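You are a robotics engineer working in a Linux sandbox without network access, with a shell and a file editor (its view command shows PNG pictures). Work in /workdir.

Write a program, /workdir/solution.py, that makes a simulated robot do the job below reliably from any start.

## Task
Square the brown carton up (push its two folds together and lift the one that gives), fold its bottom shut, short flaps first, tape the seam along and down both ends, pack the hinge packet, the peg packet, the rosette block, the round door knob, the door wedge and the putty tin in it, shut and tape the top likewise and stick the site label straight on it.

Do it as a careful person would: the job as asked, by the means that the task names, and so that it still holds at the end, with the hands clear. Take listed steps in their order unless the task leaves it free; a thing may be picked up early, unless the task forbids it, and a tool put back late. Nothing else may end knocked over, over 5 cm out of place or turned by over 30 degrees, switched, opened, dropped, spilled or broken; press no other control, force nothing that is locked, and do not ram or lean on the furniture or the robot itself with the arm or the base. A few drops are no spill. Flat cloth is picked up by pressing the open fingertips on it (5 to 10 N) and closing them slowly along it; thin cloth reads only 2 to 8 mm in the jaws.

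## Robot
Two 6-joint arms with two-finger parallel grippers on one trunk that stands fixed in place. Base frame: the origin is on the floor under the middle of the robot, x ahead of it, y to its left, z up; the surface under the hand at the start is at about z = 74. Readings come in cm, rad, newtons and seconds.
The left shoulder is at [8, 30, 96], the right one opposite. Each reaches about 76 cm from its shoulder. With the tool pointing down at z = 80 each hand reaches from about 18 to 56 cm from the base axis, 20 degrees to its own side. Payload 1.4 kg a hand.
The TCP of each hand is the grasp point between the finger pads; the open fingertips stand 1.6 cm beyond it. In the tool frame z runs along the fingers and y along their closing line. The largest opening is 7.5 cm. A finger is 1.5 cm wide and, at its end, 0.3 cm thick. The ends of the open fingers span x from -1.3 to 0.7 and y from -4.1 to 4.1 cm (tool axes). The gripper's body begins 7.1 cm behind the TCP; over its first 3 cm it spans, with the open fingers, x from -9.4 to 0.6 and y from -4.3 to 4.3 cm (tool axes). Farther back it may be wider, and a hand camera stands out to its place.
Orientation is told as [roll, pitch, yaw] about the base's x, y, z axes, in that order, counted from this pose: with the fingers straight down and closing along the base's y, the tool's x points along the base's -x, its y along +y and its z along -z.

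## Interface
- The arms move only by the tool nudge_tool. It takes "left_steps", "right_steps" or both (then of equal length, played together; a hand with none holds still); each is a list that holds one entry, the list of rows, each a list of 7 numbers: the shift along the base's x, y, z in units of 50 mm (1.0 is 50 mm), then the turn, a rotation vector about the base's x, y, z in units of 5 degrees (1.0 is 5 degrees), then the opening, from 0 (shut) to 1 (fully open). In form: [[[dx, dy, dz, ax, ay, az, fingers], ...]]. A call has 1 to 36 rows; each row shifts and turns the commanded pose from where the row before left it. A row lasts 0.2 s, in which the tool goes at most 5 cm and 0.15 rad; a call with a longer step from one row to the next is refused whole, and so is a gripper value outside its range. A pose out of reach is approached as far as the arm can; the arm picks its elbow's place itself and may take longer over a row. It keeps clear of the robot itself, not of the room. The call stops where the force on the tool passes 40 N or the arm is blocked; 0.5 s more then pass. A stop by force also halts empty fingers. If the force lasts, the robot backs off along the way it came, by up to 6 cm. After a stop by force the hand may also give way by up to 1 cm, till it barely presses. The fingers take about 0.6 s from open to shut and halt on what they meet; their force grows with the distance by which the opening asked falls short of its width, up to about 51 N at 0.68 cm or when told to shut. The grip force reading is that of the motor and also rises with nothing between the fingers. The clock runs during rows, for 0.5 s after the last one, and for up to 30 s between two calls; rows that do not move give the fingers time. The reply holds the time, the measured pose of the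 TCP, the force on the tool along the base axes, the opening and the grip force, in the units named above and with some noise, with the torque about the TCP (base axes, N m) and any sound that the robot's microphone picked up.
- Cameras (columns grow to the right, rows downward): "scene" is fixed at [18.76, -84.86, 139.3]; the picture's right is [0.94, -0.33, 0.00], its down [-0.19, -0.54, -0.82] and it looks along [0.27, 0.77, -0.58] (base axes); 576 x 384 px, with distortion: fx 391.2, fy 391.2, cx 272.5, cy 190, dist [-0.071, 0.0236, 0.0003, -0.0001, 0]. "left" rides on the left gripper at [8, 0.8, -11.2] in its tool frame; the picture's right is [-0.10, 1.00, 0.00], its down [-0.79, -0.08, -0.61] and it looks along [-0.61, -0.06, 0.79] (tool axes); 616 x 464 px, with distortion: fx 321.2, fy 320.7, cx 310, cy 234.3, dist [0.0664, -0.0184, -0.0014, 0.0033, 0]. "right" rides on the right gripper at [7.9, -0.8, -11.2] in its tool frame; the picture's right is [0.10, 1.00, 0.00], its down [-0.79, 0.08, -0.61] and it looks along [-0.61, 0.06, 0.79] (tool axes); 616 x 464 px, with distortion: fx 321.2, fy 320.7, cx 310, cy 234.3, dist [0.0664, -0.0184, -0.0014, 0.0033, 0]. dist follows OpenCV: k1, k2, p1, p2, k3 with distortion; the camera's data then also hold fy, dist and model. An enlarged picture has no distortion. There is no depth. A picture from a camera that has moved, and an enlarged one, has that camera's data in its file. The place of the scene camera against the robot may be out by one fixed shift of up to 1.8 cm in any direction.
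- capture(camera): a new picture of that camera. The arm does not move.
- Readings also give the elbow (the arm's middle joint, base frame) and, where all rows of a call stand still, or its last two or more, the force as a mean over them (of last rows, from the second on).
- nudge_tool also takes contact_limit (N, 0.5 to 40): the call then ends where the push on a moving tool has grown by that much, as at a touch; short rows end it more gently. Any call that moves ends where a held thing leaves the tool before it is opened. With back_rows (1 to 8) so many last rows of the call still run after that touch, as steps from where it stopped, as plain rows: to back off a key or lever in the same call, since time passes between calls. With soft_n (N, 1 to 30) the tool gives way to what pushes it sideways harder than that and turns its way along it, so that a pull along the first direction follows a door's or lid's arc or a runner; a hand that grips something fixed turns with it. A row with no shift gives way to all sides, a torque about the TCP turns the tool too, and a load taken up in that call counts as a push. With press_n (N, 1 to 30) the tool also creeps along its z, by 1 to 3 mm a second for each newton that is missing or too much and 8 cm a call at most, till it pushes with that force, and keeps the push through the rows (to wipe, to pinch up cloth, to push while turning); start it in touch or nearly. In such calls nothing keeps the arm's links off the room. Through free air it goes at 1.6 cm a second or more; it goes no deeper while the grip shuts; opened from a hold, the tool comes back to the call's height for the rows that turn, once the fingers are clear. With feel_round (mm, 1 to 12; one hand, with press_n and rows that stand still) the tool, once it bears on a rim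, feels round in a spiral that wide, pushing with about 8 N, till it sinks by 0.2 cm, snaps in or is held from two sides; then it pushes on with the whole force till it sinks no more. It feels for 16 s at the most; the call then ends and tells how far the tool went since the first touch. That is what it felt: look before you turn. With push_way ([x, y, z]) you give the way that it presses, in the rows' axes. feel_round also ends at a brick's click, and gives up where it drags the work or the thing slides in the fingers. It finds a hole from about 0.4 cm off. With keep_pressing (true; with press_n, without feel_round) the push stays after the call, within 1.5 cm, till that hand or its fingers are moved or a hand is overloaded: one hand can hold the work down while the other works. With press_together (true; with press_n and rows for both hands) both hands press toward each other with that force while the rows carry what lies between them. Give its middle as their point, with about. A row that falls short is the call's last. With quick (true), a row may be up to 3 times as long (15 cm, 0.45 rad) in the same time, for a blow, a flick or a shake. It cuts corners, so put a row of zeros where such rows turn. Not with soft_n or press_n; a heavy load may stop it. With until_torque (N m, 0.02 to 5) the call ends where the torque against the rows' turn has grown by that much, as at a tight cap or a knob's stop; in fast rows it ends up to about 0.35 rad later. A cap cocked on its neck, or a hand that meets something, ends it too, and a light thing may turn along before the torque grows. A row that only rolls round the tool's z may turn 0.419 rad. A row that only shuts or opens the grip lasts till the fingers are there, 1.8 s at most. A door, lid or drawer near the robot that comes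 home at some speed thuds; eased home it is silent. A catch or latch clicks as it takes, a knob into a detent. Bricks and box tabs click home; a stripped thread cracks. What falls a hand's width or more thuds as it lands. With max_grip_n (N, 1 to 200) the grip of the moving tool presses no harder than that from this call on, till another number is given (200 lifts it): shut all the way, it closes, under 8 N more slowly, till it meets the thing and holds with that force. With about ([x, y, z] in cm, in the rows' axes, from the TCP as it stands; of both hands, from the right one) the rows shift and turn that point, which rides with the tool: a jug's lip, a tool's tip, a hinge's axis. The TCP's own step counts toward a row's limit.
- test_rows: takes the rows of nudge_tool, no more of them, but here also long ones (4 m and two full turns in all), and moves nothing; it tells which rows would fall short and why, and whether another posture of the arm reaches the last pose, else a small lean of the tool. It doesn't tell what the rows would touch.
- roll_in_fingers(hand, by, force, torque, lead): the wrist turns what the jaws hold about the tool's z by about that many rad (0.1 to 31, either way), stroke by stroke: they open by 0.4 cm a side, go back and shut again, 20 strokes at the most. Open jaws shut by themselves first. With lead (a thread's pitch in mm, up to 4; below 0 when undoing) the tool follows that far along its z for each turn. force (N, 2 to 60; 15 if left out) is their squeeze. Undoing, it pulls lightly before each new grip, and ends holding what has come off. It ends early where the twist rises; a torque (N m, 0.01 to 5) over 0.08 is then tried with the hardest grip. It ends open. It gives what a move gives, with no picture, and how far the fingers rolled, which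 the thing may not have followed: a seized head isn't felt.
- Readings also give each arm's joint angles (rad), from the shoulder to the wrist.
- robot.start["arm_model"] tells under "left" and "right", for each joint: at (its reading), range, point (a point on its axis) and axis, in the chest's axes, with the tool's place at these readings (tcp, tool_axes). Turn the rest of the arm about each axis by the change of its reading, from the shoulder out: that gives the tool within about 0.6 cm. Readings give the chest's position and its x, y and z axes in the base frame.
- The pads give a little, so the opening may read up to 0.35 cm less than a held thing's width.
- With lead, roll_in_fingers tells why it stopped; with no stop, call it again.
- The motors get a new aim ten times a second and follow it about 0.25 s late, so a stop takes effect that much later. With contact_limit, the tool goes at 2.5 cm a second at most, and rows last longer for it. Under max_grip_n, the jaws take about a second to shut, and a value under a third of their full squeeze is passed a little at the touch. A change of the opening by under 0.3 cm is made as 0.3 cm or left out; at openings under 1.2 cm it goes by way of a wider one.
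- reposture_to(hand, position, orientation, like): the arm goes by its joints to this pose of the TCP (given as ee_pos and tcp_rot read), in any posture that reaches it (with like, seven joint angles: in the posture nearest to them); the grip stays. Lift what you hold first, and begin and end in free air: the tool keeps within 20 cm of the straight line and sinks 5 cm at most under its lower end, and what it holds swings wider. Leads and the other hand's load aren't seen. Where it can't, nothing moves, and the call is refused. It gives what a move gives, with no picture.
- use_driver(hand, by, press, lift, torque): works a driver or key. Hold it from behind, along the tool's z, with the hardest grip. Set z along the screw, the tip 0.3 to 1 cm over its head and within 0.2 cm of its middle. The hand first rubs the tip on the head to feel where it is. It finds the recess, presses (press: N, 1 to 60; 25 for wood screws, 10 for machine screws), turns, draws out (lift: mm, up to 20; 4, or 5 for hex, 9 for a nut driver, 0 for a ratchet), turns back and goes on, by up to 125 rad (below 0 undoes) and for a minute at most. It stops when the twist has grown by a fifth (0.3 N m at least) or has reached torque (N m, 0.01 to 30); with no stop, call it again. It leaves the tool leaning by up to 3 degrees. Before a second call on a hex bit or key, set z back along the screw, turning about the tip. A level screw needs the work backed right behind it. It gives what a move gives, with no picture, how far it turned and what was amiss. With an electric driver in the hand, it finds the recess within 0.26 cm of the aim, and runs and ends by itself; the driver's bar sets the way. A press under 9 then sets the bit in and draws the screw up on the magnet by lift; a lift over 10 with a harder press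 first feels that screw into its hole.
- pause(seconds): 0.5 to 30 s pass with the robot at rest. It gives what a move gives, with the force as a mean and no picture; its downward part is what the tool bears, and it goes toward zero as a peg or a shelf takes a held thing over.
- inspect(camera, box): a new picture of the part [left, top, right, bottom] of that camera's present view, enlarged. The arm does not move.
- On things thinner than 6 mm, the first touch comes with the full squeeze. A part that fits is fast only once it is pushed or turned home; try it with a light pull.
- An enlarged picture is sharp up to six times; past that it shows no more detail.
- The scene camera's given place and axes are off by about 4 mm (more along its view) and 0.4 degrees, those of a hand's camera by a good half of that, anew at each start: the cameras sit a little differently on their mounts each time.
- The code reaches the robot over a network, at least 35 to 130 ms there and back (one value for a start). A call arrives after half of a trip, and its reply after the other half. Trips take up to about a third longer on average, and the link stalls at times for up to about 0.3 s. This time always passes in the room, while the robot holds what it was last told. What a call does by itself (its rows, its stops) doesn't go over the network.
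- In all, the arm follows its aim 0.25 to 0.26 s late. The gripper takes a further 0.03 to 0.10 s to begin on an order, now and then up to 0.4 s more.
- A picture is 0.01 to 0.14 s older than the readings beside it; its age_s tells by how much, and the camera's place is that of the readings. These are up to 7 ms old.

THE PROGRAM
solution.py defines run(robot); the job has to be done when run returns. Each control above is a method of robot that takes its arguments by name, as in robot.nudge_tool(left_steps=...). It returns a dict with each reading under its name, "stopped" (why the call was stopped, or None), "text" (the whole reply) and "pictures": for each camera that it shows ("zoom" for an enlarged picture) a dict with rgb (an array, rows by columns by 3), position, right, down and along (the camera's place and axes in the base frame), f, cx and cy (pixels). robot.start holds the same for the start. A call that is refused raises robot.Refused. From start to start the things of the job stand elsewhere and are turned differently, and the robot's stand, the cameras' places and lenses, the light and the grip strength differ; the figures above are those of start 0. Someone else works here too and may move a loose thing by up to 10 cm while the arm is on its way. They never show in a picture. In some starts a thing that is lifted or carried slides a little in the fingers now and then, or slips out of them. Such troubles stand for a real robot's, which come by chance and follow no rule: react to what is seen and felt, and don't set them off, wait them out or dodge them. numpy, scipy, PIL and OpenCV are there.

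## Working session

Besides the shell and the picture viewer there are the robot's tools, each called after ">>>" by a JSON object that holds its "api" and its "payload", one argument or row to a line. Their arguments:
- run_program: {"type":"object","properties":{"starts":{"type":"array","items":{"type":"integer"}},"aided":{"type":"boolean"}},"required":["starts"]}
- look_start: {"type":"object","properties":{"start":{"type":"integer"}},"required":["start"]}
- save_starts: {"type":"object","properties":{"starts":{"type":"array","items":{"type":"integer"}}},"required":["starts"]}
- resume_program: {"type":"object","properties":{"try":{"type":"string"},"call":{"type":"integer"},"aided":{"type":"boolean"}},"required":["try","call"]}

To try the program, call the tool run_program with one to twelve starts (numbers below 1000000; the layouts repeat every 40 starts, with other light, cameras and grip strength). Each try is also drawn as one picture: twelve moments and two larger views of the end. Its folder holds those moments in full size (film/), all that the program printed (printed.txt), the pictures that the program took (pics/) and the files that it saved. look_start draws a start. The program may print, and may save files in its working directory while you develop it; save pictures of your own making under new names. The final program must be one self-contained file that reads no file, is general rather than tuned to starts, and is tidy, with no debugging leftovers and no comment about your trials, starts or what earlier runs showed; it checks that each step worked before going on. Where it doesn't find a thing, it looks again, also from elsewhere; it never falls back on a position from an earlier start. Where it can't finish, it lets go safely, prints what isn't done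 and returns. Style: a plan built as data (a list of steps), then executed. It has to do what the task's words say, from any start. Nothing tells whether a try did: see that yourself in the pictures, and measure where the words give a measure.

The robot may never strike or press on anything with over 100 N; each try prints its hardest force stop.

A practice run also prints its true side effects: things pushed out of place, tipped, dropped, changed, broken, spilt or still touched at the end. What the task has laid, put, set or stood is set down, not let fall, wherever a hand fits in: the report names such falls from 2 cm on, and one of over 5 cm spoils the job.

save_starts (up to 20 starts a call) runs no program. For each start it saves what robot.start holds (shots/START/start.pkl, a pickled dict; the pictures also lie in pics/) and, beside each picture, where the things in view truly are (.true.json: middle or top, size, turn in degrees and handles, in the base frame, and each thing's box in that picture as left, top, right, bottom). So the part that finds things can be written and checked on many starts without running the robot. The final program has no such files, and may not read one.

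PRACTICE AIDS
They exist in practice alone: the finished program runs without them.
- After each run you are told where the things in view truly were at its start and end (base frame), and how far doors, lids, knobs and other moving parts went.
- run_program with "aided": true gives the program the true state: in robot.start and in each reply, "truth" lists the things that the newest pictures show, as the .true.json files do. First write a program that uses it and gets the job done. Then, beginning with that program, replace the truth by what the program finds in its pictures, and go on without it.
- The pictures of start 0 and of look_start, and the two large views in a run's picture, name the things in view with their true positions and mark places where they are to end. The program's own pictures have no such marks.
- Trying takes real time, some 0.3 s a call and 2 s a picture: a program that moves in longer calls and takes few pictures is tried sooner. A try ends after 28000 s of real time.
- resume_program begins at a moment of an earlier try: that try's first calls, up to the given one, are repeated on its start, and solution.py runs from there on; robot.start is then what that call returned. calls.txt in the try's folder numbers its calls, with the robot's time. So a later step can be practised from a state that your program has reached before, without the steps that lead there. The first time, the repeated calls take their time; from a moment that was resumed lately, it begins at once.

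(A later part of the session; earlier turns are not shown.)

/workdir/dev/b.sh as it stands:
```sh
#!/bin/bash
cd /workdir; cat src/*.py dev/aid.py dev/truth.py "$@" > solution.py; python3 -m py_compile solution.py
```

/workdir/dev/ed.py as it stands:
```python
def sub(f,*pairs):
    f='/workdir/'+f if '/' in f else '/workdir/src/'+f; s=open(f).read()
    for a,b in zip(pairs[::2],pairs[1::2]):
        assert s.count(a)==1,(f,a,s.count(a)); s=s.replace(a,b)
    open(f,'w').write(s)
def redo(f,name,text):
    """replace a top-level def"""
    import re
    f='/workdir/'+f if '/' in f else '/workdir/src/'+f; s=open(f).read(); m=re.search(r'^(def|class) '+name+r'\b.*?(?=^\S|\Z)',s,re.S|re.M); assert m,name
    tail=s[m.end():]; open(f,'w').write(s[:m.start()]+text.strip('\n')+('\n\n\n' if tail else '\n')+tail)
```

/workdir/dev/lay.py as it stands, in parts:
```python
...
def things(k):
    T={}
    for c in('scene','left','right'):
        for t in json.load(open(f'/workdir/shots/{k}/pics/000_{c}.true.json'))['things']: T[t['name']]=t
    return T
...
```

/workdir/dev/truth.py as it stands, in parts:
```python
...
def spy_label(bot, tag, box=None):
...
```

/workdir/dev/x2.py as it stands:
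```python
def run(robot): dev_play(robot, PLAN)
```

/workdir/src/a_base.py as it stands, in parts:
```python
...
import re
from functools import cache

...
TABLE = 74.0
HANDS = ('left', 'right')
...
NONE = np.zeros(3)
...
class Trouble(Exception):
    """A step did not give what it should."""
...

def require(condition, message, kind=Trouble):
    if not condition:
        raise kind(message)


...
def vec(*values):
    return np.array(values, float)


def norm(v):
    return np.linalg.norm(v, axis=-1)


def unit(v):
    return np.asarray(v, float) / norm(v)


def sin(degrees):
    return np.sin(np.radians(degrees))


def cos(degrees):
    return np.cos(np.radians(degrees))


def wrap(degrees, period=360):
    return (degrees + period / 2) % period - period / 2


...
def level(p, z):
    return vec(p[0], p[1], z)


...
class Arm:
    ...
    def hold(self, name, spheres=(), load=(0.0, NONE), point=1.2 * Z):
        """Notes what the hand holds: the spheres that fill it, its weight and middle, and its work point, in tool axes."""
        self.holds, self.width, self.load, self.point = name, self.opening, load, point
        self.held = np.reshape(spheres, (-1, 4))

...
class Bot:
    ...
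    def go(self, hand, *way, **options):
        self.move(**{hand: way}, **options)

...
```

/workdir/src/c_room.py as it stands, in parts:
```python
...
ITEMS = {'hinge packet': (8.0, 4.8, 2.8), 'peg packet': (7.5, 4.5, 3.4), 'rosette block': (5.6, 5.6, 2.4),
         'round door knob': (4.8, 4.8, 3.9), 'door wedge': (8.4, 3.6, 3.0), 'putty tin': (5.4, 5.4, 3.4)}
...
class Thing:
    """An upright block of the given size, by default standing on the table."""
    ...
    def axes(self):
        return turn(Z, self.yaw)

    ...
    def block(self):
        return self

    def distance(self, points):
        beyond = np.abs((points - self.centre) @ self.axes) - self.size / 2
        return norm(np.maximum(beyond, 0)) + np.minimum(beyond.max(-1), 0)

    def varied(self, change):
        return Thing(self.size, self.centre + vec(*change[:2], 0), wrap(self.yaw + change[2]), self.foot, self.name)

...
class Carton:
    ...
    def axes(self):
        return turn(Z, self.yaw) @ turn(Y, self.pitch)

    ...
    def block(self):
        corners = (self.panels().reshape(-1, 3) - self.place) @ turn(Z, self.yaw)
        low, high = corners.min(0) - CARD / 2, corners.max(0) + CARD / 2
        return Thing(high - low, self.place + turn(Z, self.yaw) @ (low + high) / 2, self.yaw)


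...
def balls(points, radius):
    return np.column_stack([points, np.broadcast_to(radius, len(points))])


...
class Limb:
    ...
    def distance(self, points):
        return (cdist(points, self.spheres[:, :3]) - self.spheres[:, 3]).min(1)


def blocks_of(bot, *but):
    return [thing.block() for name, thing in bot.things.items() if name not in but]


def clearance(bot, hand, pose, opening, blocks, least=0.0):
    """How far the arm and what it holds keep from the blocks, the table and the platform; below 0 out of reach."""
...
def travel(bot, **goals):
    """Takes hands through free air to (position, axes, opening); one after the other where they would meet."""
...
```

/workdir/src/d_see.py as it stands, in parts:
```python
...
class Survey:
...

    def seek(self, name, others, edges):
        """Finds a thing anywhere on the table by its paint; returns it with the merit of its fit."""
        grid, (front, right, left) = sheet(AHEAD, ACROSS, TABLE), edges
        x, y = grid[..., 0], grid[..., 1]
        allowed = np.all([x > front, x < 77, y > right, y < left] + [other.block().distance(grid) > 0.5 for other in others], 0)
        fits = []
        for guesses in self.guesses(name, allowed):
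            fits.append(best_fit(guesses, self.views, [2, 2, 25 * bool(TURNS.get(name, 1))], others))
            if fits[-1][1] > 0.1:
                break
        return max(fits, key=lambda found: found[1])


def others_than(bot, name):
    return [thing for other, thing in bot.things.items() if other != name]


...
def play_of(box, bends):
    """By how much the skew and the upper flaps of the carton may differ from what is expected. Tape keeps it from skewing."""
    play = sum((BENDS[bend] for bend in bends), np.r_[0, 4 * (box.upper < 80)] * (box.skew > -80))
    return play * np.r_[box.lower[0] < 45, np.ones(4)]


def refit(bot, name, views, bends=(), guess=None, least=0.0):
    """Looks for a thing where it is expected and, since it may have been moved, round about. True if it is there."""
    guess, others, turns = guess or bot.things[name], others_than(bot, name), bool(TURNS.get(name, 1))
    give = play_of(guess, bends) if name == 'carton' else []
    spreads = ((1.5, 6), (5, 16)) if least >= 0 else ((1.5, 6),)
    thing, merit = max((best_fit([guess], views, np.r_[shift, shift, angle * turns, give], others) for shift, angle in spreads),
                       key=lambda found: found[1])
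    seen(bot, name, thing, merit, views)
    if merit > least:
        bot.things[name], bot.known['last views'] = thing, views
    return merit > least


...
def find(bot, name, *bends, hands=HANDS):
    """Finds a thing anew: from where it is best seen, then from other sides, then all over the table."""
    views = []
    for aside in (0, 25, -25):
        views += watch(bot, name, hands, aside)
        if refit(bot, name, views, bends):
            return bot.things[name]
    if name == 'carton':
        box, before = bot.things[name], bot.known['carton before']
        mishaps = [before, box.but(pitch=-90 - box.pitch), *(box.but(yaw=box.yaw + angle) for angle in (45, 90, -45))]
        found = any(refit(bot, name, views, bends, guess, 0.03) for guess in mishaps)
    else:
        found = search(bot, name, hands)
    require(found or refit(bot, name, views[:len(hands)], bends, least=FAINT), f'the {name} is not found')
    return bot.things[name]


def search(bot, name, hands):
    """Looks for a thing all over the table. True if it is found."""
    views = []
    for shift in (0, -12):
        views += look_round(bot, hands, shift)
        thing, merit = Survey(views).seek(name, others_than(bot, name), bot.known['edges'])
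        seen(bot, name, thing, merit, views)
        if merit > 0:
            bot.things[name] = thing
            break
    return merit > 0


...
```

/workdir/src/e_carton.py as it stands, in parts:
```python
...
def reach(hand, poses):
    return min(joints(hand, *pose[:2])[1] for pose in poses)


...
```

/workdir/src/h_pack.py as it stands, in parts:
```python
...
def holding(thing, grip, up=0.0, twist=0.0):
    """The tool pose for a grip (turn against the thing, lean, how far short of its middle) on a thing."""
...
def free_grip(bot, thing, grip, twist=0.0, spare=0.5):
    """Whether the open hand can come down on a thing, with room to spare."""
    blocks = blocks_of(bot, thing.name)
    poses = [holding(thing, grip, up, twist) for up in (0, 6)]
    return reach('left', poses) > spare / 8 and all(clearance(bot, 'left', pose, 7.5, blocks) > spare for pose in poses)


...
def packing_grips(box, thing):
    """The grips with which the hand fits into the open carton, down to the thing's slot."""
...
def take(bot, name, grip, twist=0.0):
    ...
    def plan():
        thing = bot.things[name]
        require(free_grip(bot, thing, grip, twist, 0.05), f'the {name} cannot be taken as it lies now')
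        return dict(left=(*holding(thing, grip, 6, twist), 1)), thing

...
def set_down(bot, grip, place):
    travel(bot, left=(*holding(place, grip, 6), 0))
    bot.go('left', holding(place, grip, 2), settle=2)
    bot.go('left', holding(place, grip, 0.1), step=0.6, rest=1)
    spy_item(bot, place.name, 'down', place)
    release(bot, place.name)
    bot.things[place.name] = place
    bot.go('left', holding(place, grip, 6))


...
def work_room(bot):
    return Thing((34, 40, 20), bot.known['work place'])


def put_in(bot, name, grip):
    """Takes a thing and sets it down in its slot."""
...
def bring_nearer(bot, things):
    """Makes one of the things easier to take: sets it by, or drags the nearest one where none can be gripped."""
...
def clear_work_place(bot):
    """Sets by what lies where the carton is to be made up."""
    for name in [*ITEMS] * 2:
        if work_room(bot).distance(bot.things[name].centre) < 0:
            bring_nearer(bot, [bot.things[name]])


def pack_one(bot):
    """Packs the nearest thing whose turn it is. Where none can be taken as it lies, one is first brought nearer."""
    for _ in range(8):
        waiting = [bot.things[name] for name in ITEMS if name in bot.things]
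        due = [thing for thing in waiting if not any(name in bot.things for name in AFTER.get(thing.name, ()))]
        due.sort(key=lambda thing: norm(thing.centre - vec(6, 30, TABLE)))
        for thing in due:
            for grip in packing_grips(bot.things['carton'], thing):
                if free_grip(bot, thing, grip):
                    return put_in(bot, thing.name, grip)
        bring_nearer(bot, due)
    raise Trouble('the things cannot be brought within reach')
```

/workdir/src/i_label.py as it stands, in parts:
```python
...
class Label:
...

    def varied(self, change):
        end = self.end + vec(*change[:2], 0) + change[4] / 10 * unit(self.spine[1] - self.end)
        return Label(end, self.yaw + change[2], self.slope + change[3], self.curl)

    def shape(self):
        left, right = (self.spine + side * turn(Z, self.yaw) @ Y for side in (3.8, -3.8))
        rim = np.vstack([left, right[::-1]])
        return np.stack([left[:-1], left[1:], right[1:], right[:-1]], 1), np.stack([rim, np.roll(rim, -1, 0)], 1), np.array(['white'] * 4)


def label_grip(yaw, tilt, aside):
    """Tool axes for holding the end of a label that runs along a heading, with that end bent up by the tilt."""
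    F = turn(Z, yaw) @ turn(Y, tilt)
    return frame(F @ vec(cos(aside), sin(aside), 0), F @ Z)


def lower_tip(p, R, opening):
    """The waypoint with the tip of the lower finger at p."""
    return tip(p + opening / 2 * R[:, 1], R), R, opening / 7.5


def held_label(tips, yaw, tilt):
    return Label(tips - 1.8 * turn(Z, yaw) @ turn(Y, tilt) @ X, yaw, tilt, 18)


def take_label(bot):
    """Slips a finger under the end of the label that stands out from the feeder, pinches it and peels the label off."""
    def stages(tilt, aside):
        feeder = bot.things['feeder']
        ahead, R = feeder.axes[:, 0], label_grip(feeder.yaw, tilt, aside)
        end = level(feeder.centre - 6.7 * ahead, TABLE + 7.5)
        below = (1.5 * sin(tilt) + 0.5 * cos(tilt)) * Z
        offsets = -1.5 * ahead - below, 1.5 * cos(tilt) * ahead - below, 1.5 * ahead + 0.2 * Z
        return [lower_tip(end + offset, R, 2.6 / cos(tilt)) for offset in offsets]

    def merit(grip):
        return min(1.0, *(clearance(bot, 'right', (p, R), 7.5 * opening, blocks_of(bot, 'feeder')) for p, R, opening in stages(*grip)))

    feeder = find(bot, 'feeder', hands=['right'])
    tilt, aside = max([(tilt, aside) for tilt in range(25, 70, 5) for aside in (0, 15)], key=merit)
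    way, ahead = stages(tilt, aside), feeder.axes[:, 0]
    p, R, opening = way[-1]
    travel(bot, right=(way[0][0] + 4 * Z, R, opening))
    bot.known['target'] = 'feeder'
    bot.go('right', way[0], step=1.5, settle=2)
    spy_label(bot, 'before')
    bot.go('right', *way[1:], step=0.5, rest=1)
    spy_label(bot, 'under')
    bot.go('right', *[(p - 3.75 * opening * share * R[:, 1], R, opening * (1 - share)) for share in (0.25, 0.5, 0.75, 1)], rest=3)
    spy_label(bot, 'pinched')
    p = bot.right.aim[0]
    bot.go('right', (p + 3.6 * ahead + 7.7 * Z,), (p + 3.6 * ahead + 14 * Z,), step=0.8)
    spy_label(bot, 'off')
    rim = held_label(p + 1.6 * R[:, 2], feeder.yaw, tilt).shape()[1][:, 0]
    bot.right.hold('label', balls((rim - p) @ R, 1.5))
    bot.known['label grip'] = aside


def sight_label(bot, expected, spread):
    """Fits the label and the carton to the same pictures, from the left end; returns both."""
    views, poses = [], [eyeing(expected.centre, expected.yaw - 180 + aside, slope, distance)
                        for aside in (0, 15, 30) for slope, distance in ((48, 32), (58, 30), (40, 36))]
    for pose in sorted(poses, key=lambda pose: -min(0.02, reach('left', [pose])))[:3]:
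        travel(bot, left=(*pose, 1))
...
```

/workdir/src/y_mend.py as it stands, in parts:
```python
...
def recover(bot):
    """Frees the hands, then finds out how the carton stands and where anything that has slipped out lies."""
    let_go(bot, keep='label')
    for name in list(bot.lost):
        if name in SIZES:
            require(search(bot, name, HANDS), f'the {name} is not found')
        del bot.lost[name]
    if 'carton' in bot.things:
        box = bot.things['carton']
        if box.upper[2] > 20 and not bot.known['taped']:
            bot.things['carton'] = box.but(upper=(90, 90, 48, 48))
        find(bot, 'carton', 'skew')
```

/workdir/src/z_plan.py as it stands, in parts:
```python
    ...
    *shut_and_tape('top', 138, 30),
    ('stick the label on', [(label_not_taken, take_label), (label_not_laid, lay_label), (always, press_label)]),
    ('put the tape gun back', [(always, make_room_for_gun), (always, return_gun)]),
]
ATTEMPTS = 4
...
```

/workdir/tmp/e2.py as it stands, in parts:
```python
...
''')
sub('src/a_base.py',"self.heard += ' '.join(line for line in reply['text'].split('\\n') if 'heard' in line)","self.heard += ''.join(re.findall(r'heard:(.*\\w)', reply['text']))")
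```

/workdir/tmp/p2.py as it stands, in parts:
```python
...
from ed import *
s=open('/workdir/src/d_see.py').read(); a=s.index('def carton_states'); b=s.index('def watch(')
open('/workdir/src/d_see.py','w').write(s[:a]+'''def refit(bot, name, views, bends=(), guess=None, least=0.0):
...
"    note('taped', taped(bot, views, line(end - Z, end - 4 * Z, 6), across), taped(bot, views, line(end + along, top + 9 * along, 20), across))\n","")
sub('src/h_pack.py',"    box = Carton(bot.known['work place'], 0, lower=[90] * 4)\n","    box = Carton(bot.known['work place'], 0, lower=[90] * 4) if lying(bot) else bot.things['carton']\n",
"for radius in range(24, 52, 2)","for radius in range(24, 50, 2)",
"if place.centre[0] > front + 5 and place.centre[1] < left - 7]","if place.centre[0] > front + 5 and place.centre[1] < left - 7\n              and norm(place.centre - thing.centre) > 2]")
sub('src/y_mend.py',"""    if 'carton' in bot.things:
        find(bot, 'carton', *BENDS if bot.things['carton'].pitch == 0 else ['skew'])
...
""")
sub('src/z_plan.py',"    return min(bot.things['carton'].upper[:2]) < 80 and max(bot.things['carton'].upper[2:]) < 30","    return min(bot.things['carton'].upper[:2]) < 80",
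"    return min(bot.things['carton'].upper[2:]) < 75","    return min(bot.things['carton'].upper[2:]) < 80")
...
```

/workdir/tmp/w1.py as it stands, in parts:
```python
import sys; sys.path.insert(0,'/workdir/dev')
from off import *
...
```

```bash
cd /workdir && sed -n 1,45p src/a_base.py && cat > tmp/p1.py <<'E'
import sys; sys.path.insert(0,'/workdir/dev')
from ed import *
sub('c_room.py',"wrap(self.yaw + change[2]), self.foot, self.name)","wrap(self.yaw + change[2]), self.foot + sum(change[3:4]) / 10, self.name)",
 "    def varied(self, change):\n        return Thing(","    def varied(self, change):\n        \"\"\"Shifted along x and y, turned and, with a fourth figure, raised by so many millimetres.\"\"\"\n        return Thing(")
sub('d_see.py',"def seek(self, name, others, edges):\n        \"\"\"Finds a thing anywhere on the table by its paint;","def seek(self, name, others, edges, near=NONE, within=np.inf):\n        \"\"\"Finds a thing on the table by its paint;",
"allowed = np.all([x > front, x < 77, y > right, y < left] + [other.block().distance(grid) > 0.5 for other in others], 0)",
"allowed = np.all([x > front, x < 77, y > right, y < left, norm(grid - level(near, TABLE)) < within]\n                         + [other.block().distance(grid) > 0.5 for other in others], 0)",
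"give = play_of(guess, bends) if name == 'carton' else []","give = play_of(guess, bends) if name == 'carton' else [6 * (name in ITEMS)]",
"        bot.things[name], bot.known['last views'] = thing, views\n","        bot.things[name] = thing if name == 'carton' else Thing(thing.size, thing.centre, thing.yaw, name=name)\n        bot.known['last views'] = views\n",
"found = search(bot, name, hands)","found = search(bot, name, hands, 17)",
'def search(bot, name, hands):\n    """Looks for a thing all over the table. True if it is found."""','def search(bot, name, hands, within):\n    """Looks for a thing round about where it last was. True if it is found."""',
"seek(name, others_than(bot, name), bot.known['edges'])\n","seek(name, others_than(bot, name), bot.known['edges'], bot.things[name].centre, within)\n",
"then from other sides, then all over the table.","then from other sides, then by a search.")
sub('y_mend.py',"search(bot, name, HANDS)","search(bot, name, HANDS, 40)")
sub('h_pack.py',"""    return reach('left', poses) > spare / 8 and all(""","""    beyond = [(p + 1.5 * spare * unit(p - vec(6, 30, 96)), R) for p, R in poses]
    return reach('left', poses + beyond) > spare / 8 and all(""",
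"cannot be taken as it lies now')","cannot be taken as it lies now', Shifted)",
"bot.go('left', holding(place, grip, 0.1), step=0.6, rest=1)","bot.go('left', holding(place, grip, 0), step=0.6, settle=1)",
"""    for name in [*ITEMS] * 2:
        if work_room(bot).distance(bot.things[name].centre) < 0:
            bring_nearer(bot, [bot.things[name]])
""","""    for name in [*ITEMS] * 4:
        if work_room(bot).distance(bot.things[name].centre) < 0:
            with suppress(Shifted):
                bring_nearer(bot, [bot.things[name]])
""",
"""        for thing in due:
            for grip in packing_grips(bot.things['carton'], thing):
                if free_grip(bot, thing, grip):
                    return put_in(bot, thing.name, grip)
        bring_nearer(bot, due)
""","""        with suppress(Shifted):
            for thing in due:
                for grip in packing_grips(bot.things['carton'], thing):
                    if free_grip(bot, thing, grip):
                        return put_in(bot, thing.name, grip)
            bring_nearer(bot, due)
""")
sub('a_base.py',"from functools","from contextlib import suppress\nfrom functools","def require(",'''class Shifted(Trouble):
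    """A thing does not lie as the plan for it had assumed; nothing has been touched yet."""


def require(''')
sub('z_plan.py',"""    ('put the tape gun back', [(always, make_room_for_gun), (always, return_gun)]),
""","","    ('stick the label on'","""    ('put the tape gun back', [(always, make_room_for_gun), (always, return_gun)]),
    ('stick the label on'""")
redo('i_label.py','take_label','''
def take_label(bot):
    """Slips a finger under the end of the label that stands out from the feeder, pinches it and peels the label off."""
    def stages(tilt, aside, depth=0.8):
        ahead, R = feeder.axes[:, 0], label_grip(feeder.yaw, tilt, aside)
        end = level(feeder.centre - 6.7 * ahead, TABLE + 7.5)
        below = (1.5 * sin(tilt) + depth * cos(tilt)) * Z
        offsets = -1.5 * ahead - below, 1.5 * cos(tilt) * ahead - below, 1.5 * ahead + 0.2 * Z
        return [lower_tip(end + offset, R, (2.1 + depth) / cos(tilt)) for offset in offsets]

    def merit(grip):
        return min(2.0, *(clearance(bot, 'right', (p, R), 7.5 * opening, blocks_of(bot, 'feeder')) for p, R, opening in stages(*grip)))

    for depth in (0.8, 1.4):
        feeder = find(bot, 'feeder', hands=['right'])
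        tilt, aside = max([(tilt, aside) for tilt in range(25, 70, 5) for aside in (0, 15)], key=merit)
        way, ahead = stages(tilt, aside, depth), feeder.axes[:, 0]
        p, R, opening = way[-1]
        travel(bot, right=(way[0][0] + 4 * Z, R, way[0][2]))
        bot.known['target'] = 'feeder'
        bot.go('right', way[0], step=1.5, settle=2)
        spy_label(bot, 'before')
        bot.go('right', *way[1:], step=0.5, rest=1)
        spy_label(bot, 'under')
        bot.go('right', *[(p - 3.75 * opening * share * R[:, 1], R, opening * (1 - share)) for share in (0.25, 0.5, 0.75, 1)], rest=3)
        spy_label(bot, 'pinched')
        if bot.right.opening > 0.005:
            break
        bot.go('right', way[-1], (p - 4 * ahead + 2 * Z,), step=0.8)
    else:
        raise Trouble('the label is not in the fingers')
    p = bot.right.aim[0]
    bot.go('right', (p + 3.6 * ahead + 7.7 * Z,), (p + 3.6 * ahead + 14 * Z,), step=0.8)
    spy_label(bot, 'off')
    rim = held_label(p + 1.6 * R[:, 2], feeder.yaw, tilt).shape()[1][:, 0]
    bot.right.hold('label', balls((rim - p) @ R, 1.5))
    bot.known['label grip'] = aside
''')
E
python3 tmp/p1.py; grep -h "_opening: 0" -r runs/100_start1/printed.txt | head -2; grep -ho "op [0-9.]* [0-9.]*$" runs/100*/log.txt | tr ' ' '\n' | grep "^0\.[0-2]" | sort | uniq -c;  grep -ho "op=0\.[0-9]*" runs/09*/log.txt runs/100*/log.txt | sort | uniq -c | head; N=50 dev/d.sh | grep -v "bring_carton\|fold_long\|  8 "
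```

```text
"""Makes up a flat carton, packs it, tapes it shut and labels it, with two arms.

Lengths are in cm, angles in degrees (joint angles in rad), forces in N; all in the base frame.
"""
import re
from functools import cache

import cv2
import numpy as np
from scipy.sparse import coo_matrix
from scipy.sparse.csgraph import connected_components
from scipy.spatial.distance import cdist
from scipy.spatial.transform import Rotation

TABLE = 74.0
HANDS = ('left', 'right')
SIDE = {'left': 1.0, 'right': -1.0}
X, Y, Z = np.eye(3)
NONE = np.zeros(3)
DOWN = np.diag([-1.0, 1.0, -1.0])


class Trouble(Exception):
    """A step did not give what it should."""


class Doubt(Trouble):
    """A result does not look right, but the rest of the job can go on."""


def require(condition, message, kind=Trouble):
    if not condition:
        raise kind(message)


# ---------------------------------------------------------------- geometry

def vec(*values):
    return np.array(values, float)


def norm(v):
    return np.linalg.norm(v, axis=-1)


    129 0.0
      3 0.24
      9 0.25
     61 0.26
     70 0.27
     41 0.28
      3 0.29
    160 op=0.0
      2 op=0.03
      1 op=0.25
      3 op=0.28
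      1 op=0.31
  5 lay_tape: feeder 0.5 r [ 40. -25.  98.] Lroll:2
  7 lay_tape: feeder 0.5 r [ 40. -23.  98.] Lroll:2
  12 pack_one: platform 0.7 l [28. 28. 76.] Ltake:10
  16 pack_one: round door knob 0.7 l [55. 45. 76.] Ltake:12
  2 square_up: arms 0.5 Lsquare_up:28
  9 square_up: arms 0.5 Lsquare_up:30
  17 square_up: platform 0.2 l [28.  3. 78.] Lsquare_up:32
```

```bash
cd /workdir && dev/b.sh dev/x2.py
```

```text
(no output)
```

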